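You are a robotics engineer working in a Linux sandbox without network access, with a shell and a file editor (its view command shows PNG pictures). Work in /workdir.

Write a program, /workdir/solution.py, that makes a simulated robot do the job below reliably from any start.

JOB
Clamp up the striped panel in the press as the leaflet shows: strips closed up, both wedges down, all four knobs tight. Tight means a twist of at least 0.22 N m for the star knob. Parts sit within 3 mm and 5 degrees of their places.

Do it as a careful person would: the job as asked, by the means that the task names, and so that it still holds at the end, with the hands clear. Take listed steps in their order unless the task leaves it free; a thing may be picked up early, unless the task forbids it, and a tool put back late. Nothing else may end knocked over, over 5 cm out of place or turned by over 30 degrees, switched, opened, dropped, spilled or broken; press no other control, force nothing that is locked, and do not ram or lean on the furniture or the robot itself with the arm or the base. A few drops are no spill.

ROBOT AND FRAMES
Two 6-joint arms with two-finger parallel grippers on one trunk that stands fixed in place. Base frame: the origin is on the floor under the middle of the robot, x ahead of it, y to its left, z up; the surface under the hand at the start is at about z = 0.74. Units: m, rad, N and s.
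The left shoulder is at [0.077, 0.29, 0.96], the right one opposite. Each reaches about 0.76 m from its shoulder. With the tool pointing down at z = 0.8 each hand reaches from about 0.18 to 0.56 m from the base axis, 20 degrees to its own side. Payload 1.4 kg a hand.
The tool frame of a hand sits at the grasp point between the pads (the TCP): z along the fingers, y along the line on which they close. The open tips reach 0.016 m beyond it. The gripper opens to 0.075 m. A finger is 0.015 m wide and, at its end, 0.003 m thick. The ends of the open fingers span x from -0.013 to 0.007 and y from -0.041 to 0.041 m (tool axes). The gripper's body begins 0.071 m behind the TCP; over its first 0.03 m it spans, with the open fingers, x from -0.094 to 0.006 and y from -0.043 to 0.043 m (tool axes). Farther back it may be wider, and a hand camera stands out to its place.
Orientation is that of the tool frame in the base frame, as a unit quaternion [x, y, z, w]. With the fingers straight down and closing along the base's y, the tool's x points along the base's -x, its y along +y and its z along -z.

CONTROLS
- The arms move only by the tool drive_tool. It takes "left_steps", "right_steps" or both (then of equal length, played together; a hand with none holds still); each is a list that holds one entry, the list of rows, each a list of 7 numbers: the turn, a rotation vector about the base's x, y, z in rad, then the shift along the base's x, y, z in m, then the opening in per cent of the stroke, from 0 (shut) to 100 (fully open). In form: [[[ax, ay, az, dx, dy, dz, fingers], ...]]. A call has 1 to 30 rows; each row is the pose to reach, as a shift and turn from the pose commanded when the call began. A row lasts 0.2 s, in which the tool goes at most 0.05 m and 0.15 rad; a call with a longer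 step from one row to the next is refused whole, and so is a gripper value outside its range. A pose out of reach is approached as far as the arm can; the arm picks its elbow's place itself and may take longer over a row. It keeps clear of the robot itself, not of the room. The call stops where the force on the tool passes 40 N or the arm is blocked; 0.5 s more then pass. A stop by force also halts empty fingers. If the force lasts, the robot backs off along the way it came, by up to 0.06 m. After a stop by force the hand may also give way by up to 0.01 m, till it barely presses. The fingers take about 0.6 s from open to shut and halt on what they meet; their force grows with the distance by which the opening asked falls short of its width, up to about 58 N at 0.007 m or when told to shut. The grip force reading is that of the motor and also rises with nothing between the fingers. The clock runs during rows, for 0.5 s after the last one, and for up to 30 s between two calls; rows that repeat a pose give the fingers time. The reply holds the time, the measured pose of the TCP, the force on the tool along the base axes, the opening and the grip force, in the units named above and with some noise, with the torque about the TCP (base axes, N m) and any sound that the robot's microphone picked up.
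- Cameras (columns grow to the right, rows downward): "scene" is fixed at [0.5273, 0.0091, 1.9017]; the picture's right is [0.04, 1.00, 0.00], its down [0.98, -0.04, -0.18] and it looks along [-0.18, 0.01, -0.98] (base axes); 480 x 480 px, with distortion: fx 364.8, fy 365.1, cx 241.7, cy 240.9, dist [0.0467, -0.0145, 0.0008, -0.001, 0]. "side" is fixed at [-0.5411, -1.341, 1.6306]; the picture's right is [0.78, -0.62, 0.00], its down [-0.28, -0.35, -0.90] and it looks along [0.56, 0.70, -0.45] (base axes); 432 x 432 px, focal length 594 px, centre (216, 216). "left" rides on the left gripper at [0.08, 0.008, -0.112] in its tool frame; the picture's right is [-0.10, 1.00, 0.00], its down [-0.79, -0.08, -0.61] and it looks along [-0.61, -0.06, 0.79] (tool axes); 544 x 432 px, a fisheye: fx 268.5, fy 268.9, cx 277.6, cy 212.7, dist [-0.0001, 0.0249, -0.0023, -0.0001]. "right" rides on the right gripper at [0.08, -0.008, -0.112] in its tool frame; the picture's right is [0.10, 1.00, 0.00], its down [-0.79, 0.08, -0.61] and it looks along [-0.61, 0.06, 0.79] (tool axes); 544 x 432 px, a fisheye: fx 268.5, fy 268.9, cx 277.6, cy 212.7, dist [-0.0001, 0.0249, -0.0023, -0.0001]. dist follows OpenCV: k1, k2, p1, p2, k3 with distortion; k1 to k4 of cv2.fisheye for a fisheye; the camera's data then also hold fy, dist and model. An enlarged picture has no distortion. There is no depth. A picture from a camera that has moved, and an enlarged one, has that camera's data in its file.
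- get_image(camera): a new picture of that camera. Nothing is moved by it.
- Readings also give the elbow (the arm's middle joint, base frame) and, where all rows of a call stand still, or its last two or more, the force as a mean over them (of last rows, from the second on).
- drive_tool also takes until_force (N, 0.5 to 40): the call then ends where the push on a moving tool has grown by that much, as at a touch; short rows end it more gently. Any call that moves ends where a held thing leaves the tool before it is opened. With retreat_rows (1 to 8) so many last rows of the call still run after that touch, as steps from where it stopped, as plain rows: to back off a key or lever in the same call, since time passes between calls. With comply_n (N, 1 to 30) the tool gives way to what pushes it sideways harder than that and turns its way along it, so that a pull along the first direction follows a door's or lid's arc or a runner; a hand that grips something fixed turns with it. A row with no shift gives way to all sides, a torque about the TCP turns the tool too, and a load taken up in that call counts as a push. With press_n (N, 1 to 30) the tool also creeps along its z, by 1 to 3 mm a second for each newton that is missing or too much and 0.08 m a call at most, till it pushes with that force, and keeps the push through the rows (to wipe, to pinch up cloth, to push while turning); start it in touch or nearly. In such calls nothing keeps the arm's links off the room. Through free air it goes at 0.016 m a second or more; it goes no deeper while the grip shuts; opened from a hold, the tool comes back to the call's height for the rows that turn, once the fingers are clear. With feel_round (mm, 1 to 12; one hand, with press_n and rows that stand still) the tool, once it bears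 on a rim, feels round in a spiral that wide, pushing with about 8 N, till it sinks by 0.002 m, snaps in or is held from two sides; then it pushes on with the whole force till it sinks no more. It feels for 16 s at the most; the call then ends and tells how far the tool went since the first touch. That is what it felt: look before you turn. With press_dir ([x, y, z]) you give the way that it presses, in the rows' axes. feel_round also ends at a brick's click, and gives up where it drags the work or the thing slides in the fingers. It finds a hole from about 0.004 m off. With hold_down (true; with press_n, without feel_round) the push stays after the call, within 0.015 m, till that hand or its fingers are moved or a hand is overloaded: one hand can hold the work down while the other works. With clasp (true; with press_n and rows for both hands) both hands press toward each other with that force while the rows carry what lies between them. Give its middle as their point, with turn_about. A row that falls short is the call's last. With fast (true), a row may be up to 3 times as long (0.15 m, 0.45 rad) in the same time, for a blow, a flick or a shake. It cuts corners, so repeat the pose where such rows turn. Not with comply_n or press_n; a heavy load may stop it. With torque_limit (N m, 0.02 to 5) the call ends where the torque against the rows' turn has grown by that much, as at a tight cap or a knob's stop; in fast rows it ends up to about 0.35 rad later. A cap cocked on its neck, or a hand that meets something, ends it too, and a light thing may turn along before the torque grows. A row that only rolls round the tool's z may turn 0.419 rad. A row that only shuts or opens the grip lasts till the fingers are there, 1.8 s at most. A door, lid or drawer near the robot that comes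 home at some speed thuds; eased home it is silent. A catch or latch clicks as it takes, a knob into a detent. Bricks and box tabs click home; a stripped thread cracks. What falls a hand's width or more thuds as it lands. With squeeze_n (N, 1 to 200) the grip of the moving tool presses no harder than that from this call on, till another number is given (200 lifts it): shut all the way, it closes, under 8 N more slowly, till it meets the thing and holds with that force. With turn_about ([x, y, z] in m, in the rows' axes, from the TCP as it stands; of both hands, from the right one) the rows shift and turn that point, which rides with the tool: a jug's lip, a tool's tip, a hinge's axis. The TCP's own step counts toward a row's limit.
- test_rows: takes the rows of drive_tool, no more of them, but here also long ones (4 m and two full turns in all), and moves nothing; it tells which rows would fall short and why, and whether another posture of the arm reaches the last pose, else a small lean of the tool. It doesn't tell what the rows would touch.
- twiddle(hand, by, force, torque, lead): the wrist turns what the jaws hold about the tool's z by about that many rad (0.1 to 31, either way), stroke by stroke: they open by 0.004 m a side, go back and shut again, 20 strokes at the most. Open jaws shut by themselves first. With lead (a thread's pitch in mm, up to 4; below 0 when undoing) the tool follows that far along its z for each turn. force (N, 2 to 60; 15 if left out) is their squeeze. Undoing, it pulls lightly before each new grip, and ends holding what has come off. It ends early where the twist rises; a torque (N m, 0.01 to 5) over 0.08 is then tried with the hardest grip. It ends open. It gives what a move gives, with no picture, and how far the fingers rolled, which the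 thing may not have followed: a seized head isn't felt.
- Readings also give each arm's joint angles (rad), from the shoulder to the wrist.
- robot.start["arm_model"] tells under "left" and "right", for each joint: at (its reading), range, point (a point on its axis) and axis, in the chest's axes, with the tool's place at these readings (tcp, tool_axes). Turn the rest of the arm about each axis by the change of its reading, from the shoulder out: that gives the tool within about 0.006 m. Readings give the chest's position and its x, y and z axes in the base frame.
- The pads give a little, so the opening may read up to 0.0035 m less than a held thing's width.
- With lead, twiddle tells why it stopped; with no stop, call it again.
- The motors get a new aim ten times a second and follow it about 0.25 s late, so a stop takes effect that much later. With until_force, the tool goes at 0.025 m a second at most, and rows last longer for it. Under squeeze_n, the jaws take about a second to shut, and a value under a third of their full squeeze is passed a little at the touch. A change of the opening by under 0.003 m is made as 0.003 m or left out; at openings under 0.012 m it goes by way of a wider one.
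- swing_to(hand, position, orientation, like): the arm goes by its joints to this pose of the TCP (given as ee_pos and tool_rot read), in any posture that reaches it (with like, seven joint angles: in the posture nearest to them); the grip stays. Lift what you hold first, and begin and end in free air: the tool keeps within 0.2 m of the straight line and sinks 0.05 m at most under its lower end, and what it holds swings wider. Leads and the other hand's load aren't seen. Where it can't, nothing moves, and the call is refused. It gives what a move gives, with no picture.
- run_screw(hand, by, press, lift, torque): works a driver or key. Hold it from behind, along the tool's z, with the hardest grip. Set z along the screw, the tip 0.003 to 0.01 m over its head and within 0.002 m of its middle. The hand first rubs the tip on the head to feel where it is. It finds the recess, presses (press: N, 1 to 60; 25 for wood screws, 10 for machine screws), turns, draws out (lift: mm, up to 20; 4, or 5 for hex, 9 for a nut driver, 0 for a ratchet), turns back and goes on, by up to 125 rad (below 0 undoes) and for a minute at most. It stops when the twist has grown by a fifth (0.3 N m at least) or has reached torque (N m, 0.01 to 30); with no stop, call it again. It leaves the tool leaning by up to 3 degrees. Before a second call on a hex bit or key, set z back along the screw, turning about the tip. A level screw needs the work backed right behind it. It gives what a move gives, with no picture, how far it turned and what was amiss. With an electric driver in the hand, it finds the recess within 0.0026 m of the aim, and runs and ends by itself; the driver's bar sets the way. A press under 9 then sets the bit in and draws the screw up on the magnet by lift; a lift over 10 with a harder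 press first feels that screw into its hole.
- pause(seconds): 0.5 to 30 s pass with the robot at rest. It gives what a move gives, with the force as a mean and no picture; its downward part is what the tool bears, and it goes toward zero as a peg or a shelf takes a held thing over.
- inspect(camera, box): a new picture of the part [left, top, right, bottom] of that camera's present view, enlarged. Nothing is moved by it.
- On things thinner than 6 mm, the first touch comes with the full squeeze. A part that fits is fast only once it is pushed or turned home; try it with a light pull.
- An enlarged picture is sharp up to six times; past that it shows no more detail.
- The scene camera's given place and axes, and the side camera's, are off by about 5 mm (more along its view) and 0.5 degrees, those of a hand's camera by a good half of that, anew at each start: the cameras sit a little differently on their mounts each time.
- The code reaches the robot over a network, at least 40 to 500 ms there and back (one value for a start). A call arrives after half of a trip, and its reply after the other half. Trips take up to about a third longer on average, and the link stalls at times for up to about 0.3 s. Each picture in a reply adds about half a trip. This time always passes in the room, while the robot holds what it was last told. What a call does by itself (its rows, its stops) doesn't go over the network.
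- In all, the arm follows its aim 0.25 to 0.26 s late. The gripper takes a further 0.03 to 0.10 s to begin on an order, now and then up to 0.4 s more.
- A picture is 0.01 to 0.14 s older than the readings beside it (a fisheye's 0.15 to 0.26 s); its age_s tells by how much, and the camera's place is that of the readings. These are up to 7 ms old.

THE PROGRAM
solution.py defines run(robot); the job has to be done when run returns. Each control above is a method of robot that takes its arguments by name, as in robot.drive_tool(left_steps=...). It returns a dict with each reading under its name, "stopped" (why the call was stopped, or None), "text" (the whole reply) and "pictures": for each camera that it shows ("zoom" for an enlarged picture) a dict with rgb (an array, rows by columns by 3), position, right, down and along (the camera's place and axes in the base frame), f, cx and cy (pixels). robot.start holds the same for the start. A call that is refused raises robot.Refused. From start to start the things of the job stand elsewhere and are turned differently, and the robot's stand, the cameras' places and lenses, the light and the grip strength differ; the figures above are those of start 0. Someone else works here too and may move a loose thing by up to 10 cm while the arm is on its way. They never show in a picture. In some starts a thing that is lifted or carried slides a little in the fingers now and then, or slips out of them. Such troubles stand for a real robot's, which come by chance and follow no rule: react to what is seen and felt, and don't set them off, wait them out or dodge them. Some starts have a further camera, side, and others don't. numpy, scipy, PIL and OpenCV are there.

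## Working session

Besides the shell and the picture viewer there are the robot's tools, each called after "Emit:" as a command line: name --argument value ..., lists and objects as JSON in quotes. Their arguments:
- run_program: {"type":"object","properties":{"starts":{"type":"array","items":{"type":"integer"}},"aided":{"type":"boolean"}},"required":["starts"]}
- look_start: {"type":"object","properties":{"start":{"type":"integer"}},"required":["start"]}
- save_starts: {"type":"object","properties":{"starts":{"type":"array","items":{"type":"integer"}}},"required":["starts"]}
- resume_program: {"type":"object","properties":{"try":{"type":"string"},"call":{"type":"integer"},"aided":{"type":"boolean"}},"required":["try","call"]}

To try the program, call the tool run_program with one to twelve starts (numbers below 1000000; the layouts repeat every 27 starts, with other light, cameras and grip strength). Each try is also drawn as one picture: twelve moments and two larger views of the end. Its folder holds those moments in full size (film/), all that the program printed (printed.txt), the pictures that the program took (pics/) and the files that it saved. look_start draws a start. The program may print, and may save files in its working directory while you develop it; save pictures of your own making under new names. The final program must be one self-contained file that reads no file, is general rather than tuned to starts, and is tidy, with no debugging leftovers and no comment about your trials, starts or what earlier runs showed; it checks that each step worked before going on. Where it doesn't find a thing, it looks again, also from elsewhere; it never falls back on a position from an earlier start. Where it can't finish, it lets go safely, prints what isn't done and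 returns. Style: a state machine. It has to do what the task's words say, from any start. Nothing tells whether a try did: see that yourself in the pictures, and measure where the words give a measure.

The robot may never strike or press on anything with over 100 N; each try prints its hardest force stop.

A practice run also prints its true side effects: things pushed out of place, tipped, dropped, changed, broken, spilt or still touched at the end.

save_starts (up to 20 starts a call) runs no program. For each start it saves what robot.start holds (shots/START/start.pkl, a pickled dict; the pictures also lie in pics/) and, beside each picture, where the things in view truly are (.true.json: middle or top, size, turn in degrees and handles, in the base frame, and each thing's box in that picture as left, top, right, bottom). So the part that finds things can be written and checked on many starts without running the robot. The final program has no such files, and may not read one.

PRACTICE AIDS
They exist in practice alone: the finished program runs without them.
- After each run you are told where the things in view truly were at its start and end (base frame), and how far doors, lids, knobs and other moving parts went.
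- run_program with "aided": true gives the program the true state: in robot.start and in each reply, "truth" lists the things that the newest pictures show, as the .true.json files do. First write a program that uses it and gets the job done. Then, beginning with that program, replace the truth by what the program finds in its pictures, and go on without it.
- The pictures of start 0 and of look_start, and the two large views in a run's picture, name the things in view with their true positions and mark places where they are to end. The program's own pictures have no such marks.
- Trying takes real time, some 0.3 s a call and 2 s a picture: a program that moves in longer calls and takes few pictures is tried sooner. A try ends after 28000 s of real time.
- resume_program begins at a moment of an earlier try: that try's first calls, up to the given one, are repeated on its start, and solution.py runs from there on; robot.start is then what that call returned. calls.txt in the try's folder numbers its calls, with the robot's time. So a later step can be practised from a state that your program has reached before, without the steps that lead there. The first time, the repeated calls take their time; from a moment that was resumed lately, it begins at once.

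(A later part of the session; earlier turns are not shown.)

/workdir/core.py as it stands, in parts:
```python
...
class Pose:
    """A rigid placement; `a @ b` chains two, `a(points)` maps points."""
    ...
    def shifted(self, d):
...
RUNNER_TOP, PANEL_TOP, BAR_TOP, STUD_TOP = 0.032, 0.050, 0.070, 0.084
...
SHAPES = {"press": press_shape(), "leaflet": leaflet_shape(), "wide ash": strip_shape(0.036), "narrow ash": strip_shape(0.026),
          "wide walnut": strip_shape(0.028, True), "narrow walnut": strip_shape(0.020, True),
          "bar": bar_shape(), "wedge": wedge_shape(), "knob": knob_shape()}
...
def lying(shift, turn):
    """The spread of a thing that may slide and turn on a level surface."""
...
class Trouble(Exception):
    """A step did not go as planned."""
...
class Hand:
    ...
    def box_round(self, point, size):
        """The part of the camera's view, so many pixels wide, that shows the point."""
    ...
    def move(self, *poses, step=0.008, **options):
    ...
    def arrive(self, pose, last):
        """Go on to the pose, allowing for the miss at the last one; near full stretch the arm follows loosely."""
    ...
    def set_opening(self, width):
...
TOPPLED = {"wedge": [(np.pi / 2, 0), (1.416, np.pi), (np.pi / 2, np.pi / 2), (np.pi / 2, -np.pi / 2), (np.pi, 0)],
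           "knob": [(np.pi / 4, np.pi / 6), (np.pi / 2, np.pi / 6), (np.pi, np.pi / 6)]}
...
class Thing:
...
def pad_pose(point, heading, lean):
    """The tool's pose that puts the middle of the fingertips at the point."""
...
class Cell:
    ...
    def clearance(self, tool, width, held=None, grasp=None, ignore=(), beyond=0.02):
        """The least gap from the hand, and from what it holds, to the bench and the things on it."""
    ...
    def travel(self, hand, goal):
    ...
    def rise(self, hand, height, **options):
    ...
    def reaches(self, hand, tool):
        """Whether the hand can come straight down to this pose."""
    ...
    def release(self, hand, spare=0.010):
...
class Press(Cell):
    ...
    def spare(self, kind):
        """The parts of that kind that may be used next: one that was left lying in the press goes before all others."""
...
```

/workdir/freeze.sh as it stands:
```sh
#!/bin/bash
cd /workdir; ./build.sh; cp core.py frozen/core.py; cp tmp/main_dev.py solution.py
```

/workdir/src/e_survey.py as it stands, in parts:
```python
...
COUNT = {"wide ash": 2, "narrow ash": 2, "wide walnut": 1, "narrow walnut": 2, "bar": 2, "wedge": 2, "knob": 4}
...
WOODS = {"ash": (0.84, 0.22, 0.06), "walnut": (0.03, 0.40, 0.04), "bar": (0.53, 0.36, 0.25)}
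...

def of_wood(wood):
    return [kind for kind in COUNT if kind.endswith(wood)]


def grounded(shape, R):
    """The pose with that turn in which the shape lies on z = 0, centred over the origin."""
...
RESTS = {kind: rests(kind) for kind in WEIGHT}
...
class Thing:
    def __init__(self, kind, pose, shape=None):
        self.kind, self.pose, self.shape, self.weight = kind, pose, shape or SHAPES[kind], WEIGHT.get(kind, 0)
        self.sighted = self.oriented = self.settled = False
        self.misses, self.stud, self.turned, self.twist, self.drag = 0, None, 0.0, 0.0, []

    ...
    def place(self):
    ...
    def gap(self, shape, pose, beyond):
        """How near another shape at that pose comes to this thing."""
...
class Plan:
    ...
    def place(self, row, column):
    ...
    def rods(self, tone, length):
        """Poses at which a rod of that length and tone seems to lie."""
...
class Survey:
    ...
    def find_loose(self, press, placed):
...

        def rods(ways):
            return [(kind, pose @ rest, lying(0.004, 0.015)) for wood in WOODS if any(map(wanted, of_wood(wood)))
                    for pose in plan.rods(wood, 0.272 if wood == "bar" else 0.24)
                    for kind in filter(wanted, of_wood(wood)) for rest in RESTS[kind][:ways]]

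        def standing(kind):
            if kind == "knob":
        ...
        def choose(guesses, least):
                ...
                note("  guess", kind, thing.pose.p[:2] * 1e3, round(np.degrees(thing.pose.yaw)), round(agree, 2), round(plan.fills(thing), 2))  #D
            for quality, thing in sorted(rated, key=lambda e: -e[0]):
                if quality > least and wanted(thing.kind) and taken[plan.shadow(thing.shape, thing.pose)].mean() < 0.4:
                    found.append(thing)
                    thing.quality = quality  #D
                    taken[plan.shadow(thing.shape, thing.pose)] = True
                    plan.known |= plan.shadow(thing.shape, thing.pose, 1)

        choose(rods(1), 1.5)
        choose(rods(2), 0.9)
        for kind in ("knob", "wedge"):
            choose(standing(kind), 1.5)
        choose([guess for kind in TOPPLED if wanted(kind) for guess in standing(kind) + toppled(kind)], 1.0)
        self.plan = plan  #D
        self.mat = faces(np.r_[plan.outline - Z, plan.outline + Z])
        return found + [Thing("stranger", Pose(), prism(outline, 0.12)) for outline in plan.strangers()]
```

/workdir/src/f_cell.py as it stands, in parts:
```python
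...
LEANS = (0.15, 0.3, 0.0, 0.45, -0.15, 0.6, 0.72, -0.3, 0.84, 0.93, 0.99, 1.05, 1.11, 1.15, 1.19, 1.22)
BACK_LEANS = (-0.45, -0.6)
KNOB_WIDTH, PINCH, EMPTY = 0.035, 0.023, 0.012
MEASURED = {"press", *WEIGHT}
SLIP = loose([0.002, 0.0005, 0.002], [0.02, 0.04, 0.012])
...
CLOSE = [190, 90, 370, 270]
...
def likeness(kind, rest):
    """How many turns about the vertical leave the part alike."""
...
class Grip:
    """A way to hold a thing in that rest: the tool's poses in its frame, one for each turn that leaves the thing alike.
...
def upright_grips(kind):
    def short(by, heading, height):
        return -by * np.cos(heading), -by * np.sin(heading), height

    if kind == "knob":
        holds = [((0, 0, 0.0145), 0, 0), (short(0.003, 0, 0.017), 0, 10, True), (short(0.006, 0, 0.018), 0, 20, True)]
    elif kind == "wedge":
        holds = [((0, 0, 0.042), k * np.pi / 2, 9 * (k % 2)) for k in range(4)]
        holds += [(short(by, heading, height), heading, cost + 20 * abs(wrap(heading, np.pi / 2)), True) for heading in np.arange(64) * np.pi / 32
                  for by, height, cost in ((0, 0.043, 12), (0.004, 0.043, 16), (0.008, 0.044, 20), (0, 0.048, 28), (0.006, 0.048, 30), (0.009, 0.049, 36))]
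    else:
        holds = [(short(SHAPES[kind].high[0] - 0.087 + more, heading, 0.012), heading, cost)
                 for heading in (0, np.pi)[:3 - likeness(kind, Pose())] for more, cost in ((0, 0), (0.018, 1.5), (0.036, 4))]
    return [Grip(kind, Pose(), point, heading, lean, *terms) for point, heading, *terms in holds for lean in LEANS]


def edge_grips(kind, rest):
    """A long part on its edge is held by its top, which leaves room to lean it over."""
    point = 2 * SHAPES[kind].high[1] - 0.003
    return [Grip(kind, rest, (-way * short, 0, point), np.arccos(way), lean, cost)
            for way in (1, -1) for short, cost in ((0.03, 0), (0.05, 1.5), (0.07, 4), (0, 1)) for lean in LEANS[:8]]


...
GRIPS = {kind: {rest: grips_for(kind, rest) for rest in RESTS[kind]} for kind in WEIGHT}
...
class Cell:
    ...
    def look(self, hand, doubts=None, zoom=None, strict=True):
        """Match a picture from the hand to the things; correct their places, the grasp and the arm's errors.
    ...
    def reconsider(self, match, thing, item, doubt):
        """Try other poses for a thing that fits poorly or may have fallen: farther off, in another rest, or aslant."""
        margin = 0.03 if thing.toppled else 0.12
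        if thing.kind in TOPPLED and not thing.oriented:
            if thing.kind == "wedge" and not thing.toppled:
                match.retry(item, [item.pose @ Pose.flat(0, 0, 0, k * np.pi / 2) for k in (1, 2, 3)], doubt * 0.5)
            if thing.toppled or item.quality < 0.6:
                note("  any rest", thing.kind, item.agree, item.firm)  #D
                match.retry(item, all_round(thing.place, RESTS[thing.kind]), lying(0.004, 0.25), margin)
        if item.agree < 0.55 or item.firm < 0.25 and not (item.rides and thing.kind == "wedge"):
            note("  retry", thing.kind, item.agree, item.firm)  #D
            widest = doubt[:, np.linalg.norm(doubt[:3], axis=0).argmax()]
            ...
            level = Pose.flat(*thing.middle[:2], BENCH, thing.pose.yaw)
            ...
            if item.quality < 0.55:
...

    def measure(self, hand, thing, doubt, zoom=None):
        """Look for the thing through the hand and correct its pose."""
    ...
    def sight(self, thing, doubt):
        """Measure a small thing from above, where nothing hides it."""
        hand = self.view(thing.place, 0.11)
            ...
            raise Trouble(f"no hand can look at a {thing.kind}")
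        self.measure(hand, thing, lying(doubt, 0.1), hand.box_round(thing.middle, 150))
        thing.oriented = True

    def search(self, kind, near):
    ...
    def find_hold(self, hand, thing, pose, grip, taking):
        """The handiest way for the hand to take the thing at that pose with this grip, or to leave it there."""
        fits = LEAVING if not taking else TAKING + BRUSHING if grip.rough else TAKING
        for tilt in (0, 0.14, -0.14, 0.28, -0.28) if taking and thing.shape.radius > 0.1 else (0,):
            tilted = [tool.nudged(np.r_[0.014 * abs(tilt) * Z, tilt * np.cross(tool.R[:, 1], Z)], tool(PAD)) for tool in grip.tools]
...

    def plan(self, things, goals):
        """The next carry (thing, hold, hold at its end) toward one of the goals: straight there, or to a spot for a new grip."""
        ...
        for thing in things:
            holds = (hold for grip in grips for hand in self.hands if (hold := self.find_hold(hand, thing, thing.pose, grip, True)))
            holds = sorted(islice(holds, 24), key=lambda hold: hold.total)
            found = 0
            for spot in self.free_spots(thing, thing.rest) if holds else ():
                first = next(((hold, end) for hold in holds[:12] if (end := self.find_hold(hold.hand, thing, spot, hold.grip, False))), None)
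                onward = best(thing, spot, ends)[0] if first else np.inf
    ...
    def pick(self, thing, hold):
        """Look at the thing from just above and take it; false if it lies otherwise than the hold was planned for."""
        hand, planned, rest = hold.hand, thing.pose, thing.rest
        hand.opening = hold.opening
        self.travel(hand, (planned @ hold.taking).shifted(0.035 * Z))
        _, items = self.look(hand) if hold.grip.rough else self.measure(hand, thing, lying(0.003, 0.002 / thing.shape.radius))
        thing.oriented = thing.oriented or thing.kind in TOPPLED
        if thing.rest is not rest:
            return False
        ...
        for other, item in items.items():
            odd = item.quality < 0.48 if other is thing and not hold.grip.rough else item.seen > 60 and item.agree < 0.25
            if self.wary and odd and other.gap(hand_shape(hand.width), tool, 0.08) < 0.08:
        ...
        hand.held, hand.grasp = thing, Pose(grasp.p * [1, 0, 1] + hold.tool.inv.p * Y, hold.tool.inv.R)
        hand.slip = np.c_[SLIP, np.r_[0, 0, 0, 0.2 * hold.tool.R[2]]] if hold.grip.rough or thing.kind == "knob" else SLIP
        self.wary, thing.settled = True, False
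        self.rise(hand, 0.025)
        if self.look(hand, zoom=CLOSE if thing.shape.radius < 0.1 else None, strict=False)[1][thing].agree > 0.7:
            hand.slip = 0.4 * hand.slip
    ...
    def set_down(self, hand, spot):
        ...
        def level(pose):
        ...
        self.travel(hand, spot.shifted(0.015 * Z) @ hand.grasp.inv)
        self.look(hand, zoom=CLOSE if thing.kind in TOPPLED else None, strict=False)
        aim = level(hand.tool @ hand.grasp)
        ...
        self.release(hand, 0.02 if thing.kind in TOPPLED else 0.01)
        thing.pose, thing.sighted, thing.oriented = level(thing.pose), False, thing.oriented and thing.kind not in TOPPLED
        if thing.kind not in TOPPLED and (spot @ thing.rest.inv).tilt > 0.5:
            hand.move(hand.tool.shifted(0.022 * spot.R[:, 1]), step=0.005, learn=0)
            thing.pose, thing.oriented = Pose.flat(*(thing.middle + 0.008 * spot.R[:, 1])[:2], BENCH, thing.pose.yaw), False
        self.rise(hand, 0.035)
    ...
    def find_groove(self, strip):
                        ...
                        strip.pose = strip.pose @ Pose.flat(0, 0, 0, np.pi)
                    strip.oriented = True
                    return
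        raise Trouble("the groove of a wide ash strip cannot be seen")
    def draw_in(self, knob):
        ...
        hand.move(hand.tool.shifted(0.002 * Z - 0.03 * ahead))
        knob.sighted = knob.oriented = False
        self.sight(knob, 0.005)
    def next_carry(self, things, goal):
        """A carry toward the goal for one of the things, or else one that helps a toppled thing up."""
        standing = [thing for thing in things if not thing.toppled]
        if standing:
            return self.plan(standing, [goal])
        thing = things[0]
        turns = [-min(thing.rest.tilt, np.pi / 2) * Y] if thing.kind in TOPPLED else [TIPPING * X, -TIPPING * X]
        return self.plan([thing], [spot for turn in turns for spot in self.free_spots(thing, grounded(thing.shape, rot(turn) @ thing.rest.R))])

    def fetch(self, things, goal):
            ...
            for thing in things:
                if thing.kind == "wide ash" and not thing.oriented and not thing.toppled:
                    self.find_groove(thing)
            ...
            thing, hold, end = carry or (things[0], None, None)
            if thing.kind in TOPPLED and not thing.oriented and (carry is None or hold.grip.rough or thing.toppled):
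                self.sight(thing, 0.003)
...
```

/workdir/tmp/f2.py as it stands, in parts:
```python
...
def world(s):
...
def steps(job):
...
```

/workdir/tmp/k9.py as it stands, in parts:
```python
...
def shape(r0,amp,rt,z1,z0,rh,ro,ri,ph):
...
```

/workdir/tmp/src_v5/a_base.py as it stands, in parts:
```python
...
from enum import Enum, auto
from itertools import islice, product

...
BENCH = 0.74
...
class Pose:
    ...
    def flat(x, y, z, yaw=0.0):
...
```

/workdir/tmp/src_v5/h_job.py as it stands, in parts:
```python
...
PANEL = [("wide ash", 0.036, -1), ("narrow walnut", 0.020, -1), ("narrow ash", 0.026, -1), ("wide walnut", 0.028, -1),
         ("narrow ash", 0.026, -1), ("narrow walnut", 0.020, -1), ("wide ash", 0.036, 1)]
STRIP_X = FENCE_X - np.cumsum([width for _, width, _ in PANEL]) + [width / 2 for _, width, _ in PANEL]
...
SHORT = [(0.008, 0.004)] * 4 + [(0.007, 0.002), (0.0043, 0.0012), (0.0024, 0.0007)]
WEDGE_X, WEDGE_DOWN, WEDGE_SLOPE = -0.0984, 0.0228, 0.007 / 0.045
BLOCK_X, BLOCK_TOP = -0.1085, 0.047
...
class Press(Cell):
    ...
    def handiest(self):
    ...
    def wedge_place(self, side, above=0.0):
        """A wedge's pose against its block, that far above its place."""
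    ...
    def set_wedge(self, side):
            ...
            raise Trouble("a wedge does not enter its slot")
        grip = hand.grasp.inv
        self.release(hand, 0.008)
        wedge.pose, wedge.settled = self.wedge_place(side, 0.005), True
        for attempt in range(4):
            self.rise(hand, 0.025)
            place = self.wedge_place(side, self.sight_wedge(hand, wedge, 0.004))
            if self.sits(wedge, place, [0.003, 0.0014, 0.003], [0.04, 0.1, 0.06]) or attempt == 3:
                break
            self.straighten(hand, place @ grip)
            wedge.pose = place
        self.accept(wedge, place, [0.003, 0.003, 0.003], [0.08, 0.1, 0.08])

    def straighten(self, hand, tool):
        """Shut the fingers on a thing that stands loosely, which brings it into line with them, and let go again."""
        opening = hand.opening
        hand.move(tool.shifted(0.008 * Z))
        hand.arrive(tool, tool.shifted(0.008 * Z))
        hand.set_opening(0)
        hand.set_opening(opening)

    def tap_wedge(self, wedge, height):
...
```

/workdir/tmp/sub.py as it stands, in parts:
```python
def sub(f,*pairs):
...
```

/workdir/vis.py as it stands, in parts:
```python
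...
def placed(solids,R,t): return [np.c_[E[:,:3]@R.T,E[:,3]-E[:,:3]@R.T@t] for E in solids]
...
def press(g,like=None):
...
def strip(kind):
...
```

```bash
cd /workdir/tmp; python - <<'E'
from sub import sub
sub('f_cell.py',
('''        holds = [(short(SHAPES[kind].high[0] - 0.087 + more, heading, 0.012), heading, cost)
                 for heading in (0, np.pi)[:3 - likeness(kind, Pose())] for more, cost in ((0, 0), (0.018, 1.5), (0.036, 4))]
''','''        end, headings = SHAPES[kind].high[0], (0, np.pi)[:3 - likeness(kind, Pose())]
        holds = [(short(end - by, heading, 0.012), heading, cost) for heading in headings for by, cost in ((0.087, 0), (0.069, 1.5), (0.051, 4))]
        holds += [(short(by * end, heading, height), heading, 10 + 8 * abs(by) + cost, True)
                  for heading in headings for by in (0.9, 0.75, 0, -0.3, -0.6, -0.75, -0.9) for height, cost in ((0.012, 0), (0.018, 8))]
'''),
('''    point = 2 * SHAPES[kind].high[1] - 0.003
    return [Grip(kind, rest, (-way * short, 0, point), np.arccos(way), lean, cost)
            for way in (1, -1) for short, cost in ((0.03, 0), (0.05, 1.5), (0.07, 4), (0, 1)) for lean in LEANS[:8]]
''','''    end, top = SHAPES[kind].high[:2] * [1, 2]
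    return [Grip(kind, rest, (by * end, 0, top - 0.003), heading, lean, 8 * by ** 2 + 10 * rough, rough)
            for heading in (0, np.pi) for by in np.arange(-3, 4) * 0.3 for lean in LEANS[:8] for rough in (False, True)]
'''),
('''        for tilt in (0, 0.14, -0.14, 0.28, -0.28) if taking and thing.shape.radius > 0.1 else (0,):''',
 '''        for tilt in TILTS[:7 if grip.rough else 5] if taking and thing.kind not in TOPPLED else (0,):'''),
('''BACK_LEANS = (-0.45, -0.6)
''','''BACK_LEANS = (-0.45, -0.6)
TILTS = (0, 0.14, -0.14, 0.28, -0.28, 0.42, -0.42)
'''),
('''        hand, planned, rest = hold.hand, thing.pose, thing.rest
''','''        hand, planned, rest, blind = hold.hand, thing.pose, thing.rest, hold.grip.rough and thing.kind in TOPPLED
'''),
('''self.look(hand) if hold.grip.rough else self.measure''','''self.look(hand) if blind else self.measure'''),
('''if other is thing and not hold.grip.rough else item.seen''','''if other is thing and not blind else item.seen'''),
('''if hold.grip.rough or thing.kind == "knob" else SLIP''','''if blind or thing.kind == "knob" else SLIP'''),
('''zoom=CLOSE if thing.shape.radius < 0.1 else None''','''zoom=CLOSE if thing.kind in TOPPLED else None'''),
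)
E
cd ..; ./freeze.sh; cd tmp; time python p5.py ../runs/054_start272/ck_375.pkl "narrow walnut"; time python p5.py ../runs/054_start280/ck_200.pkl "narrow ash"; cat f2.py; grep "guess narrow ash\|guess wide ash" ../runs/054_start280/notes.txt | tail -12
```

```text
[('press', [0.412, -0.021], 0, 0.0), ('leaflet', [0.653, -0.045], -3, 0.0), ('bar', [0.381, -0.396], 0, 0.0), ('bar', [0.353, -0.343], 177, 0.0), ('wide ash', [0.466, 0.44], 178, 0.0), ('narrow walnut', [0.212, 0.393], 90, 0.0), ('knob', [0.398, -0.549], 2, 0.0), ('knob', [0.26, -0.528], 7, 0.0), ('knob', [0.603, -0.457], 24, 0.0), ('knob', [0.363, -0.468], 13, 0.0), ('wedge', [0.553, -0.214], 94, 0.0), ('wedge', [0.61, -0.389], -33, 0.0), ('stranger', [0.0, 0.0], 0, 0.0), ('stranger', [0.0, 0.0], 0, 0.0), ('stranger', [0.0, 0.0], 0, 0.0)]
[0.21 0.39 0.74] 0.0
63 [('left', 0.15, 14.8), ('left', 0.3, 30.5), ('left', 0.0, 15.8), ('left', 0.15, 16.0), ('left', 0.45, 41.1), ('left', 0.3, 19.0), ('left', -0.15, 16.8), ('left', 0.0, 17.0), ('left', 0.15, 17.2), ('left', 0.6, 42.1)]
spots 33
[('press', [0.426, 0.088], 0, 0.0), ('leaflet', [0.642, 0.068], -6, 0.0), ('bar', [0.361, -0.224], 178, 0.0), ('bar', [0.345, -0.281], 176, 0.0), ('narrow walnut', [0.411, 0.294], 2, 0.0), ('wide ash', [0.523, 0.504], 3, 0.0), ('wide walnut', [0.412, -0.163], 3, 0.0), ('narrow ash', [0.371, 0.323], 2, 0.0), ('narrow ash', [0.463, -0.132], 5, 0.0), ('knob', [0.585, -0.243], -1, 0.0), ('knob', [0.268, -0.442], -2, 0.0), ('knob', [0.396, -0.454], -9, 0.0), ('knob', [0.515, -0.291], -4, 0.0), ('wedge', [0.328, -0.358], 62, 0.0), ('wedge', [0.687, -0.25], 78, 0.0), ('stranger', [0.0, 0.0], 0, 0.0), ('stranger', [0.0, 0.0], 0, 0.0)]
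[0.37 0.32 0.74] 0.0
113 [('left', 0.15, 40.0), ('left', 0.3, 51.7), ('left', 0.0, 52.2), ('left', 0.45, 52.7), ('left', -0.15, 53.2), ('left', 0.15, 42.4), ('left', 0.6, 54.0), ('left', 0.3, 54.1), ('left', 0.72, 55.9), ('left', 0.0, 49.0)]
spots 31
[ 0.46 -0.13  0.74] 0.0
218 [('left', 0.15, 58.4), ('right', 0.15, 56.8), ('left', 0.3, 57.7), ('right', 0.3, 57.3), ('right', 0.0, 36.2), ('left', 0.45, 58.3), ('right', 0.45, 58.3), ('right', 0.15, 59.6), ('left', 0.6, 59.3), ('right', 0.6, 59.3)]
spots 25
import sys,re; sys.path.insert(0,'/workdir')
from dev import *
class Fake:
    start=load(0); Refused=Exception
pp=pickle.load(open('/workdir/tmp/presspos.pkl','rb'))
def world(s):
    job=Job(Fake()); job.survey.mat=faces(box(-.22,.44,-.58,.49,-1,1)+[pp[s][0],pp[s][1],0]); p=pp[s]; P=Pose.flat(.415+.05*round((p[0]-.415)/.05),-.07+.05*round((p[1]+.07)/.05),BENCH)
    job.press=Thing('press',P); T={}
    for cam in ('scene','side','left','right'):
        try: tt=truth(s,cam)
        except Exception as e: continue
        for t in tt: T[(t['name'],tuple(t.get('centre',[])))]=t
    job.things=[job.press]+[Thing(k,p@Pose.flat(0,0,0,np.pi/2) if k=='wedge' else p) for k,p in true_things(T.values())]
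    lp,ly=pickle.load(open('/workdir/tmp/leaf.pkl','rb'))[s]; job.things.append(Thing('leaflet',Pose.flat(*(P.p[:2]+lp[:2]),BENCH,ly)))
    return job
def steps(job):
    P=job.press.pose
    for k,(kind,w,ways) in enumerate(PANEL):
        yield kind,P@Pose.flat(min(STRIP_X[k]-(0.017 if k==6 else .025),-.04),0,RUNNER_TOP,ways*np.pi/2),P@Pose.flat(STRIP_X[k],0,RUNNER_TOP,ways*np.pi/2)
    for s in (-1,1): g=job.wedge_place(s,.016); yield 'wedge',g,g
    for s in (-1,1): g=P@Pose.flat(0,s*STUD_Y,PANEL_TOP); yield 'bar',g,g
    for e in (1,-1):
        for s in (-1,1): g=P@Pose.flat(e*STUD_X,s*STUD_Y,THREAD_START); yield 'knob',g,g
if __name__=='__main__':
  for s in eval(sys.argv[1]):
    job=world(s); out=[]; t0=time.time()
    for kind,goal,final in steps(job):
        things=job.spare(kind); txt=''
        try:
            for n in range(4):
                c=job.next_carry(things,goal)
                if c is None: raise Trouble()
                t,hold,end=c; place=end.pose
                txt+=(f"[R{hold.grip.cost:.0f}]" if hold.grip.rough else '')+f"{hold.hand.name[0]}{hold.grip.lean:.1f}"[0]+f"{hold.grip.lean*10:.0f}"+(f"({hold.cost:.0f},{end.cost:.0f})" if max(hold.cost,end.cost)>3.5 else '')
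                if place is goal: break
                t.pose=place; things=[t]; txt+='>'
        except Trouble as e: txt+='FAIL'; t=things[0]
        t.pose=final; job.placed.append(t); out.append(txt)
    print(s,' '.join(out[:7]),'|',' '.join(out[7:9]),'|',' '.join(out[9:11]),'|',' '.join(out[11:]),f'{time.time()-t0:.0f}s',flush=True)
  guess wide ash [ 395.46 -534.69] 9 0.33 0.56
  guess narrow ash [ 395.5  -532.55] 11 0.33 0.53
  guess wide ash [523.4 504.3] 3 0.81 0.97
  guess narrow ash [523.67 499.26] 3 0.66 0.57
  guess wide ash [371.81 319.43] 3 0.52 0.89
  guess narrow ash [371.49 322.6 ] 2 0.69 0.96
  guess wide ash [ 463.27 -136.64] 5 0.42 0.89
  guess narrow ash [ 462.93 -131.66] 5 0.58 0.92
  guess wide ash [ 353.95 -548.65] 174 0.11 0.55
  guess narrow ash [ 352.78 -546.46] 174 0.1 0.37
  guess wide ash [ 396.17 -533.06] 9 0.3 0.55
  guess narrow ash [ 396.1  -531.72] 10 0.3 0.5
real	0m3.442s
user	0m3.585s
sys	0m0.048s

real	0m13.172s
user	0m13.317s
sys	0m0.056s
```

```bash
cd /workdir/tmp; python - <<'E'
from sub import sub
sub('e_survey.py',
('''        def rods(ways):
            return [(kind, pose @ rest, lying(0.004, 0.015)) for wood in WOODS if any(map(wanted, of_wood(wood)))
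                    for pose in plan.rods(wood, 0.272 if wood == "bar" else 0.24)
                    for kind in filter(wanted, of_wood(wood)) for rest in RESTS[kind][:ways]]

''',''),
('''        choose(rods(1), 1.5)
        choose(rods(2), 0.9)
''','''        choose([(kind, pose @ rest, lying(0.004, 0.015)) for wood in WOODS for pose in plan.rods(wood, 0.272 if wood == "bar" else 0.24)
                for kind in COUNT if kind.endswith(wood) and wanted(kind) for rest in RESTS[kind]], 1.0)
'''),
('''def of_wood(wood):
    return [kind for kind in COUNT if kind.endswith(wood)]


''',''),
('''self.sighted = self.oriented = self.settled = False''','''self.sighted = self.examined = self.groove_known = self.settled = False'''))
sub('f_cell.py',
('''if thing.kind in TOPPLED and not thing.oriented:
            if thing.kind == "wedge"''','''if thing.kind in TOPPLED and not thing.examined:
            if thing.kind == "wedge"'''),
('''        """Measure a small thing from above, where nothing hides it."""''','''        """Examine a thing from above, where nothing hides it."""'''),
('''        self.measure(hand, thing, lying(doubt, 0.1), hand.box_round(thing.middle, 150))
        thing.oriented = True
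''','''        self.measure(hand, thing, lying(doubt, 0.003 / thing.shape.radius), hand.box_round(thing.middle, 150))
        thing.examined = True
'''),
('''        thing.oriented = thing.oriented or thing.kind in TOPPLED
''','''        thing.examined = True
'''),
('''        thing.pose, thing.sighted, thing.oriented = level(thing.pose), False, thing.oriented and thing.kind not in TOPPLED
''','''        thing.pose, thing.sighted, thing.examined = level(thing.pose), False, False
'''),
('''            thing.pose, thing.oriented = Pose.flat(''','''            thing.pose, thing.groove_known = Pose.flat('''),
('''                    strip.oriented = True
''','''                    strip.groove_known = True
'''),
('''knob.sighted = knob.oriented = False''','''knob.sighted = knob.examined = False'''),
('''"wide ash" and not thing.oriented and''','''"wide ash" and not thing.groove_known and'''),
('''            if thing.kind in TOPPLED and not thing.oriented and (carry''','''            if not thing.examined and (carry'''),
('''            holds = (hold for grip in grips for hand in self.hands if (hold := self.find_hold(hand, thing, thing.pose, grip, True)))
            holds = sorted(islice(holds, 24), key=lambda hold: hold.total)
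            found = 0
''','''            holds, found = self.best_holds(thing), 0
'''),
('''for hold in holds[:12] if (end''','''for hold in holds if (end'''),
('''    def plan(self, things, goals):''','''    def best_holds(self, thing, most=12):
        holds = []
        for grip, hand in product(GRIPS[thing.kind][thing.rest], self.hands):
            if len(holds) == most and grip.cost + 1 > holds[-1].total:
                break
            if hold := self.find_hold(hand, thing, thing.pose, grip, True):
                holds = sorted(holds + [hold], key=lambda hold: hold.total)[:most]
        return holds

    def plan(self, things, goals):'''))
sub('a_base.py',('from itertools import islice, product','from itertools import product'))
E
grep -n "oriented\|islice" ../src/*.py; cd ..; ./freeze.sh; cd tmp; cat s4.py; cat > p6.py <<'E'
from f2 import *
import itertools
R=np.random.default_rng(int(sys.argv[2]))
for s in eval(sys.argv[1]):
    job=world(s); out=[]; t0=time.time()
    for kind,goal,final in steps(job):
        things=job.spare(kind); txt=''
        t=things[R.integers(len(things))]
        if kind not in TOPPLED:
            for _ in range(20):
                edge=R.random()<(.3 if kind in('narrow ash','bar') else .1 if kind=='wide ash' else 0)
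                p=Pose.flat(*(t.pose.p+R.normal(size=3)*[.02,.025,0]),t.pose.yaw+R.normal()*.05)@RESTS[kind][int(edge)]
                if all(o.gap(t.shape,p,.002)>0.0002 for o in job.things if o is not t) and p(t.shape.corners)[:,0].min()>.185: t.pose=p; txt='E'*edge; break
        try:
            for n in range(5):
                c=job.next_carry(things,goal)
                if c is None: raise Trouble()
                t,hold,end=c; place=end.pose
                txt+=(f"[R{hold.grip.cost:.0f}]" if hold.grip.rough else '')+f"{hold.hand.name[0]}{hold.grip.lean*10:.0f}"+(f"({hold.cost:.0f},{end.cost:.0f})" if max(hold.cost,end.cost)>3.5 else '')
                if place is goal: break
                t.pose=place if (place@min(RESTS[kind],key=lambda r:(place@r.inv).tilt).inv).tilt<.3 else Pose.flat(*place(t.shape.middle)[:2],BENCH,place.yaw); things=[t]; txt+='>'
        except Trouble as e:
            txt+='FAIL'; t=things[0]; pickle.dump(job.things,open(f'fail_{s}_{len(out)}.pkl','wb'))
        t.pose=final; job.placed.append(t); out.append(txt)
        if len(out)==11: break
    print(s,' '.join(out[:7]),'|',' '.join(out[7:9]),'|',' '.join(out[9:11]),f'{time.time()-t0:.0f}s',flush=True)
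E
(timeout 550 python p6.py "range(14)" 1 > o1 &  timeout 550 python p6.py "range(14,27)" 2 > o2; wait); cat o1 o2
```

```text
import sys,glob,re; sys.path.insert(0,'/workdir'); sys.path.insert(0,'/workdir/tmp')
from s3 import *
def pic(f):
    d=json.load(open(f)); d['rgb']=np.array(Image.open(f[:-4]+'png').convert('RGB')); return d
def tiles(run,before=None):
    """the last survey whose calls come before that call (or the first)"""
    fs=sorted([f for f in glob.glob(f'/workdir/runs/{run}/pics/*.json') if 'true' not in f],key=lambda f:int(os.path.basename(f).split('_')[0])); n=[int(os.path.basename(f).split('_')[0]) for f in fs]
    idx=[i for i,f in enumerate(fs[:-6]) if f.endswith('scene.json') and n[i]>0 and all(g.endswith('zoom.json') for g in fs[i+1:i+6])]
    i=idx[0] if before is None else [i for i in idx if n[i]<before][-1]
    out=[pic(fs[i])]
    for f in fs[i+1:i+9]:
        if not f.endswith('zoom.json'): break
        out.append(pic(f))
    return out
if __name__=='__main__':
  for a in sys.argv[1:]:
    run,*b=a.split(':'); s=int(run.split('start')[1])%27
    if not b:
        T={}
        for cam in ('scene','side','left','right'):
            with suppress(Exception):
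                for t in truth(s,cam): T[(t['name'],tuple(t.get('centre',[])))]=t
        check(f'{run}/{s}',tiles(run),list(T.values()))
    else:
        job,n,_=pickle.load(open(f'/workdir/runs/{run}/ck_{b[0]}.pkl','rb')); S=job.survey; tl=tiles(run,int(b[1])); S.views=[View(t) for t in tl]
        lines=[]; core.note=lambda *a:lines.append(' '.join(map(str,a))); t0=time.time()
        F=S.find_loose(job.press,job.placed); print(a,[(t.kind[0],round(t.quality,2),RESTS[t.kind].index(t.rest),(t.middle*1e3).round().tolist()) for t in F if t.kind in TOPPLED],f'{time.time()-t0:.0f}s')
0 l2 l2 r2 r2 El3>l2 l2 l2 | r4 l2 | r2 r2 5s
1 [R18]l2(15,0)>l2 l2 El2 r2 Er2>r2 l2(4,0) El2>l2 | r3 r2>r3 | Er2 Er2>r2 15s
2 l2 l2 r2 r2 l2 l3(15,0) l2 | r2 r4 | Er2(10,0) Er2>r2 5s
3 l2 l2 r2 r2 l2 l2 l2 | r6>r3 r7 | r2 Er2>r4 5s
4 l2 l2 Er2 r2 l2 l4 l2 | r0 r7 | r2 Er2>r4 4s
5 l3(4,0) r2 r2 r2 l2 l2 El2>l2 | r3 [R28]r11>r2 | r2 Er2>r2 9s
6 l2 l2 r2 r2 l2 l2 l2 | r2 r4>r4 | Er2 r4 3s
7 l2 l2 r2 r2 El2>l2 l2 l2 | r2 r4>r2 | r2 r2 4s
8 l2 l2 r2 r2 l2 l2(10,0) l2 | r2>r2 r4>r3 | Er2 Er2>r2 5s
9 l2 l2 r2 r2 l2 l2 l2 | r8 r7>r2 | r2 r2 3s
10 l0 l2 r2 r2 l2 l2 l2 | r2 r7>l0 | Er0 r0>l2 6s
11 l2 l2 El9 r9 l2 l2 l2 | r2 r2>l3 | Er4 r2>l2 8s
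12 l2 l2 l2 r3 r2(0,4) l2 l2 | r4 l2 | Er2 r7 3s
13 l4(4,0) l2 Er2 r2 El2>l2 l2 l2 | r3>r2 r3>r2 | r2 Er2>r2 8s
14 l2 l2 l2 r7(10,2) l9 l2 l2 | r3 [R35]r12(9,2)>r0>l3 | Er6 r2>l6 20s
15 l2 l2 l2 r2 Er2>r2 l2 l2 | r4(5,0) r7 | Er2 r7 5s
16 l9 l8 r2 r2 El4>l9 l9 l9 | r2>r2 [R32]r11>r4 | Er2 r4 16s
17 [R15]l2(4,0)>l2 l2 r2 r2 El4>l2 l2(4,0) l2 | r2 r4>r2 | r2 Er3>r2 11s
18 l2 l2 El2 r2 l2 l2 l2 | r11>r2 [R18]l6(4,0)>l2 | l2 r7 8s
19 l6 l9 r2 r2 l4(4,1) l4 l2 | r6>r2 r4>r3 | r2 r2 8s
20 l2 l2 r2 r2 l2 l2 l2 | r0 r8 | Er2 r4 3s
21 l2 l2 r2 r2 l2 l2 l2 | r6>r4 r6>r3 | r3(4,0) r2 4s
22 l2 l2 r2 r2 l2 l2 l2 | r4 r7 | r2 r4 3s
23 EFAIL l2 r2 r2(4,0) l2 l2 l2 | r2>r2 r6 | r2 r2 4s
24 l2 r2 r2 r2 l2 l9 l2 | r7 r3>r4 | r2 r4 3s
25 l2 l4 r2 r2 l2 l2 l2 | r4>r3 [R19]r10>r4 | r2 Er4>r4 6s
26 l2 l2 l2 r4 r2(0,4) l2 l2 | r6>r2 r8(5,0)>l4 | Er2 r7 5s
```

```bash
cd /workdir/tmp; python - <<'E'
from sub import sub
sub('f_cell.py',
('''        standing = [thing for thing in things if not thing.toppled]
        if standing:
            return self.plan(standing, [goal])
        thing = things[0]
''','''        standing = [thing for thing in things if not thing.toppled]
        carry = self.plan(standing, [goal]) if standing else None
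        thing = next((thing for thing in things if thing.toppled), None)
        if carry or thing is None:
            return carry
'''))
E
cd ..; ./freeze.sh; cd tmp; cat > p7.py <<'E'
from f2 import *
# both wide ash strips lie the same way round
for s in eval(sys.argv[1]):
  res=[]
  for flip in (0,1):
    job=world(s); out=[]; t0=time.time()
    t=job.spare('wide ash')[flip]; t.pose=t.pose@Pose.flat(0,0,0,np.pi)
    for kind,goal,final in steps(job):
        things=job.spare(kind); txt=''
        try:
            for n in range(5):
                c=job.next_carry(things,goal)
                if c is None: raise Trouble()
                t,hold,end=c; place=end.pose
                txt+=(f"[R{hold.grip.cost:.0f}]" if hold.grip.rough else '')+f"{hold.hand.name[0]}{hold.grip.lean*10:.0f}"+(f"({hold.cost:.0f},{end.cost:.0f})" if max(hold.cost,end.cost)>3.5 else '')
                if place is goal: break
                t.pose=place; things=[t]; txt+='>'
        except Trouble as e: txt+='FAIL'; t=things[0]
        t.pose=final; job.placed.append(t); out.append(txt)
        if len(out)==7: break
    res+=[out[0],out[6],'|']
  print(s,*res,flush=True)
E
(timeout 550 python p7.py "range(14)" > o1 &  timeout 550 python p7.py "range(14,27)" > o2; wait); cat o1 o2
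```

```text
0 FAIL l2 | l2 l2>l2 |
1 FAIL l2 | l2 l2>l2 |
2 FAIL l2 | l2 l2>l2 |
3 FAIL l2 | l2 l2>l2 |
4 l-2>l2 l2 | l2 l2>l2 |
5 r9(11,0) l2 | l2 l2>l2 |
6 FAIL l2 | l2 l2>l2 |
7 FAIL l2 | l2 l2>l2 |
8 FAIL l2 | l2 l2>l2 |
9 r9(16,0) l2 | l2 l2>l2 |
10 FAIL l2 | l2 l0>l2 |
11 l-3 l2 | l2 l2>l2 |
12 FAIL l2 | l2 l2>l2 |
13 FAIL l2 | l2 l2>l2 |
14 l-2(0,5) l2 | l2 l2>l2 |
15 FAIL l2 | l2 l2>l2 |
16 l2>r9(17,0) l9 | l9 l2>r9 |
17 r9(18,0) l2 | l2 l2>l2 |
18 l2>l2 l2 | l2 l2>l2 |
19 r9(11,0) l2 | l6 l2>l2 |
20 FAIL l2 | l2 l2>l2 |
21 FAIL l2 | l2 l2>l2 |
22 FAIL l2 | l2 l2>l2 |
23 FAIL l2 | l2 l2>l2 |
24 FAIL l2 | l2 l2>l2 |
25 FAIL l2 | l2 l2>l2 |
26 FAIL l2 | l2 l2>l2 |
```

```bash
cd /workdir/tmp; python - <<'E'
from sub import sub
sub('h_job.py',
('''        grip = hand.grasp.inv
        self.release(hand, 0.008)
''','''        self.release(hand, 0.008)
'''),
('''        for attempt in range(4):
            self.rise(hand, 0.025)''','''        for attempt in range(5):
            self.rise(hand, 0.025)'''),
('''[0.04, 0.1, 0.06]) or attempt == 3:
                break
            self.straighten(hand, place @ grip)
''','''[0.04, 0.1, 0.06]) or attempt == 4:
                break
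            hand = self.straighten(wedge, place)
'''),
('''    def straighten(self, hand, tool):
        """Shut the fingers on a thing that stands loosely, which brings it into line with them, and let go again."""
        opening = hand.opening
        hand.move(tool.shifted(0.008 * Z))
        hand.arrive(tool, tool.shifted(0.008 * Z))
        hand.set_opening(0)
        hand.set_opening(opening)
''','''    def straighten(self, wedge, place):
        """Shut the fingers on a loose wedge's flanks, which brings it into line with them, and let go; gives the hand."""
        stands = ((hand, place @ pad_pose(0.042 * Z, 0, lean)) for hand in self.handiest() for lean in LEANS[:6])
        hand, tool = next(((hand, tool) for hand, tool in stands
                           if self.reaches(hand, tool) and self.clearance(tool, WEDGE_OPEN, ignore=[wedge]) > 0.001), (None, None))
        if hand is None:
            raise Trouble("no hand can straighten a wedge")
        hand.opening = WEDGE_OPEN
        self.travel(hand, tool.shifted(0.022 * Z))
        self.look(hand)
        hand.move(tool.shifted(0.008 * Z))
        hand.arrive(tool, tool.shifted(0.008 * Z))
        hand.set_opening(0)
        hand.set_opening(WEDGE_OPEN)
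        return hand
'''),
('''WEDGE_X, WEDGE_DOWN, WEDGE_SLOPE = -0.0984, 0.0228, 0.007 / 0.045''','''WEDGE_X, WEDGE_DOWN, WEDGE_SLOPE, WEDGE_OPEN = -0.0984, 0.0228, 0.007 / 0.045, 0.044'''))
E
cd ..; ./freeze.sh; cd tmp; cat > p8.py <<'E'
from f2 import *
for s in range(27):
    job=world(s); P=job.press.pose; out=[]
    job.things=[t for t in job.things if not t.weight]+[Thing(k,P@Pose.flat(STRIP_X[i],0,RUNNER_TOP,np.pi/2)) for i,(k,_,_) in enumerate(PANEL)]
    for side in (-1,1):
      for above in (-.004,.012):
        place=job.wedge_place(side,above)
        out.append([h.name[0]+str(next((lean for lean in LEANS[:6] if job.reaches(h,tool:=place@pad_pose(.042*Z,0,lean)) and job.clearance(tool,WEDGE_OPEN)>.001),'-')) for h in job.hands])
    print(s,P.p[:2],*[''.join(o) for o in out])
E
python p8.py; ls ../runs | grep "^05[24]" | tr '\n' ' '
```

```text
0 [ 0.46 -0.02] l0.3r0.15 l0.3r0.15 l0.15r0.15 l0.15r0.15
1 [ 0.46 -0.02] l0.3r0.15 l0.3r0.15 l0.15r0.15 l0.15r0.15
2 [ 0.41 -0.02] l0.15r0.15 l0.15r0.15 l0.15r0.15 l0.15r0.15
3 [ 0.52 -0.02] l0.45r0.15 l0.45r0.15 l0.15r0.3 l0.15r0.3
4 [0.46 0.03] l0.15r0.15 l0.15r0.15 l0.15r0.3 l0.15r0.3
5 [ 0.46 -0.07] l0.6r0.15 l0.6r0.15 l0.15r0.15 l0.15r0.15
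6 [ 0.52 -0.02] l0.45r0.15 l0.45r0.15 l0.15r0.3 l0.15r0.3
7 [ 0.41 -0.02] l0.15r0.15 l0.15r0.15 l0.15r0.15 l0.15r0.15
8 [ 0.46 -0.02] l0.3r0.15 l0.3r0.15 l0.15r0.15 l0.15r0.15
9 [ 0.46 -0.07] l0.6r0.15 l0.6r0.15 l0.15r0.15 l0.15r0.15
10 [0.41 0.08] l0.15r0.15 l0.15r0.15 l0.15r0.45 l0.15r0.45
11 [0.52 0.08] l0.15r0.15 l0.15r0.15 l0.15r- l0.15r-
12 [0.52 0.03] l0.15r0.15 l0.3r0.15 l0.15r0.45 l0.15r0.45
13 [ 0.41 -0.02] l0.15r0.15 l0.15r0.15 l0.15r0.15 l0.15r0.15
14 [0.56 0.08] l0.3r0.15 l0.3r0.15 l0.15r- l0.15r-
15 [0.46 0.08] l0.15r0.15 l0.15r0.15 l0.15r0.6 l0.15r0.6
16 [ 0.56 -0.07] l-r0.15 l-r0.15 l0.15r0.3 l0.15r0.3
17 [ 0.46 -0.07] l0.6r0.15 l0.6r0.15 l0.15r0.15 l0.15r0.15
18 [0.46 0.08] l0.15r0.15 l0.15r0.15 l0.15r0.6 l0.15r0.6
19 [ 0.52 -0.07] l-r0.15 l-r0.15 l0.15r0.15 l0.15r0.15
20 [ 0.52 -0.02] l0.45r0.15 l0.45r0.15 l0.15r0.3 l0.15r0.3
21 [0.41 0.03] l0.15r0.15 l0.15r0.15 l0.15r0.15 l0.15r0.15
22 [0.46 0.03] l0.15r0.15 l0.15r0.15 l0.15r0.3 l0.15r0.3
23 [0.41 0.03] l0.15r0.15 l0.15r0.15 l0.15r0.15 l0.15r0.15
24 [ 0.52 -0.02] l0.45r0.15 l0.45r0.15 l0.15r0.3 l0.15r0.3
25 [ 0.52 -0.02] l0.45r0.15 l0.45r0.15 l0.15r0.3 l0.15r0.3
26 [0.52 0.03] l0.15r0.15 l0.3r0.15 l0.15r0.45 l0.15r0.45
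052_start243 052_start244 052_start245 052_start247 052_start252 052_start253 052_start257 052_start266 052_start267 052_start269 054_start270 054_start272 054_start274 054_start277 054_start280 054_start283 054_start286 054_start289 
```

```bash
cd /workdir/tmp; cat s3.py | head -50; (timeout 500 python s4.py $(ls ../runs | grep "^054" | head -4) 052_start243 052_start244 052_start245 052_start247 > o1 & timeout 500 python s4.py $(ls ../runs | grep "^054" | tail -4) 052_start252 052_start253 052_start257 052_start267 > o2; wait); cat o1 o2 | cut -c1-250
```

```text
import sys,glob; sys.path.insert(0,'/workdir')
from dev import *
import core,os
class Rep:
    def __init__(s,tiles): s.t=list(tiles); s.i=0
    def get_image(s,camera): s.i=0; return {'pictures':{'scene':s.t[0]}}
    def inspect(s,camera,box): s.i+=1; return {'pictures':{'zoom':s.t[min(s.i,len(s.t)-1)]}}
def check(name,tiles,T,show=False):
    lines=[]; core.note=lambda *a:lines.append(' '.join(map(str,a)))
    t0=time.time(); S=Survey(Rep(tiles)); press=S.find_press(); F=S.find_loose(press,[])
    tt=[(k,p@Pose.flat(0,0,0,np.pi/2) if k=='wedge' else p) for k,p in true_things(T)]
    pp=press.pose.p; off=Pose.flat(.415+.05*round((pp[0]-.415)/.05),-.07+.05*round((pp[1]+.07)/.05),BENCH)@press.pose.inv
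    out=[]; used=set()
    for t in F:
        if t.kind not in COUNT: continue
        p=off@t.pose; k,q=min(tt,key=lambda e:np.linalg.norm(e[1].p-p.p)); d=np.linalg.norm((q.p-p.p)[:2])*1e3
        dy=np.degrees(wrap(p.yaw-q.yaw,{'knob':np.pi/3,'wedge':2*np.pi}.get(k,np.pi))); used.add(id(q))
        out.append(f"{''.join(w[0] for w in t.kind.split())}{t.quality:.1f}"+('' if k==t.kind and d<4 and abs(dy)<(2 if t.shape.radius>.1 else 8) else f'[!{k} {d:.0f}mm {dy:.0f}]'))
    miss=[(k,p.p[:2]) for k,p in tt if id(p) not in used]
    print(name,' '.join(out),'MISS %s'%miss if miss else '',[t.kind for t in F if t.kind not in COUNT],f'{time.time()-t0:.0f}s',flush=True)
    if show: print('\n'.join(lines))
    return S,F
if __name__=='__main__':
  for s in eval(sys.argv[1]):
    L=pickle.load(open(f'/workdir/runs/008_start{s}/log.pkl','rb')); check(s,L['tiles'],L['truth'],len(sys.argv)>2)
054_start270/0 wa2.0 b2.0 b1.9 nw1.9 na1.9 na1.8 nw1.8 ww1.8 wa1.7 k1.8 k1.8 k1.8 k1.7 w1.9 w1.6  ['leaflet', 'stranger', 'stranger', 'stranger', 'stranger'] 12s
054_start272/2 b2.0 b2.0 na2.0 wa1.9 nw1.9 wa1.9 ww1.8 na1.8 nw1.3 k1.7 k1.7 k1.7 k1.6 w1.9 w1.9  ['leaflet', 'stranger', 'stranger', 'stranger'] 11s
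054_start274/4 wa2.0 nw1.9 ww1.9 b1.8 b1.8 na1.8 nw1.8 wa1.6 na1.6 k1.8 k1.7 k1.7 w1.9 w1.8 k1.5[!knob 0mm -10]  ['leaflet', 'stranger', 'stranger'] 18s
054_start277/7 wa1.9 nw1.9 na1.9 na1.9 b1.8[!bar 5mm 0] b1.8 wa1.8 ww1.7 nw1.7 k1.8 k1.8 k1.7 k1.6[!knob 4mm -26] w1.9 w1.8  ['leaflet', 'stranger', 'stranger', 'stranger'] 13s
052_start243/0 b2.0 b1.9 nw1.9 na1.8 wa1.8 ww1.8 wa1.8 na1.7 nw1.7 k1.8 k1.8 k1.7 k1.7 w2.0 w1.7  ['leaflet', 'stranger', 'stranger', 'stranger'] 12s
052_start244/1 wa2.0 wa2.0 na2.0 na1.9 ww1.8 b1.8 nw1.7 b1.7 nw1.2 k1.6 k1.6[!knob 2mm 13] w2.0 w1.8 k1.5[!knob 2mm 26] k1.4  ['leaflet', 'stranger', 'stranger', 'stranger'] 17s
052_start245/2 ww1.9 b1.9 nw1.8 b1.8 na1.8 wa1.7 na1.7 wa1.6 nw1.4 k1.7 k1.6 k1.6[!knob 1mm -9] k1.5 w1.9 w1.8  ['leaflet', 'stranger', 'stranger', 'stranger'] 12s
052_start247/4 b2.0 b2.0 wa2.0 na1.9 nw1.9 ww1.9 na1.8 wa1.7 nw1.7 k1.8 k1.7 k1.6 k1.6 w1.9 w1.9  ['leaflet', 'stranger', 'stranger'] 12s
054_start280/10 b2.0 b2.0 nw1.9 na1.9 ww1.9 nw1.8 wa1.8 wa1.8 na1.6 k1.7 k1.7 k1.7 k1.7 w1.9 w1.9  ['leaflet', 'stranger', 'stranger'] 13s
054_start283/13 ww1.9 wa1.9 b1.9 nw1.9 wa1.9 nw1.9 b1.9 na1.8 na1.8 k1.8 k1.7 k1.7 k1.6[!knob 3mm 21] w1.9 w1.7  ['leaflet', 'stranger', 'stranger'] 11s
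054_start286/16 nw1.9 b1.9 ww1.9 b1.9 nw1.9 na1.8 na1.8 wa1.6 wa1.5 k1.7 k1.6[!knob 0mm -20] k1.6[!knob 1mm -23] w1.9 w1.9 k1.3  ['leaflet', 'stranger', 'stranger'] 19s
054_start289/19 b2.0 b1.9 wa1.9 ww1.9 nw1.9 wa1.8 na1.8 na1.8 nw1.8 k1.7 k1.7 k1.6 k1.6 w1.9 w1.9  ['leaflet', 'stranger', 'stranger'] 13s
052_start252/9 b2.0 b2.0 ww2.0 na2.0 wa1.9 nw1.8 wa1.8 na1.8 nw1.6 k1.7 k1.6 k1.6 w2.0 w1.9 k1.5  ['leaflet', 'stranger', 'stranger', 'stranger'] 20s
052_start253/10 nw2.0 b1.9 nw1.9 ww1.9 b1.9 na1.8 na1.8 wa1.8 wa1.6 k1.9 k1.8 k1.8 k1.7 w1.9 w1.7  ['leaflet', 'stranger', 'stranger'] 12s
052_start257/14 ww1.9 wa1.9 nw1.9 b1.9 b1.9 na1.8 wa1.7 na1.7 nw1.4 k1.7 k1.7 w1.9 w1.6 k1.5[!knob 2mm 27] k1.2[!knob 1mm 22]  ['leaflet', 'stranger', 'stranger', 'stranger', 'stranger'] 17s
052_start267/24 b2.0 b1.9 ww1.9 wa1.9 wa1.9 nw1.9 na1.9 na1.8 nw1.6 k1.7 k1.7 k1.6[!knob 1mm 28] w1.9 w1.9 k1.5  ['leaflet', 'stranger', 'stranger'] 19s
```

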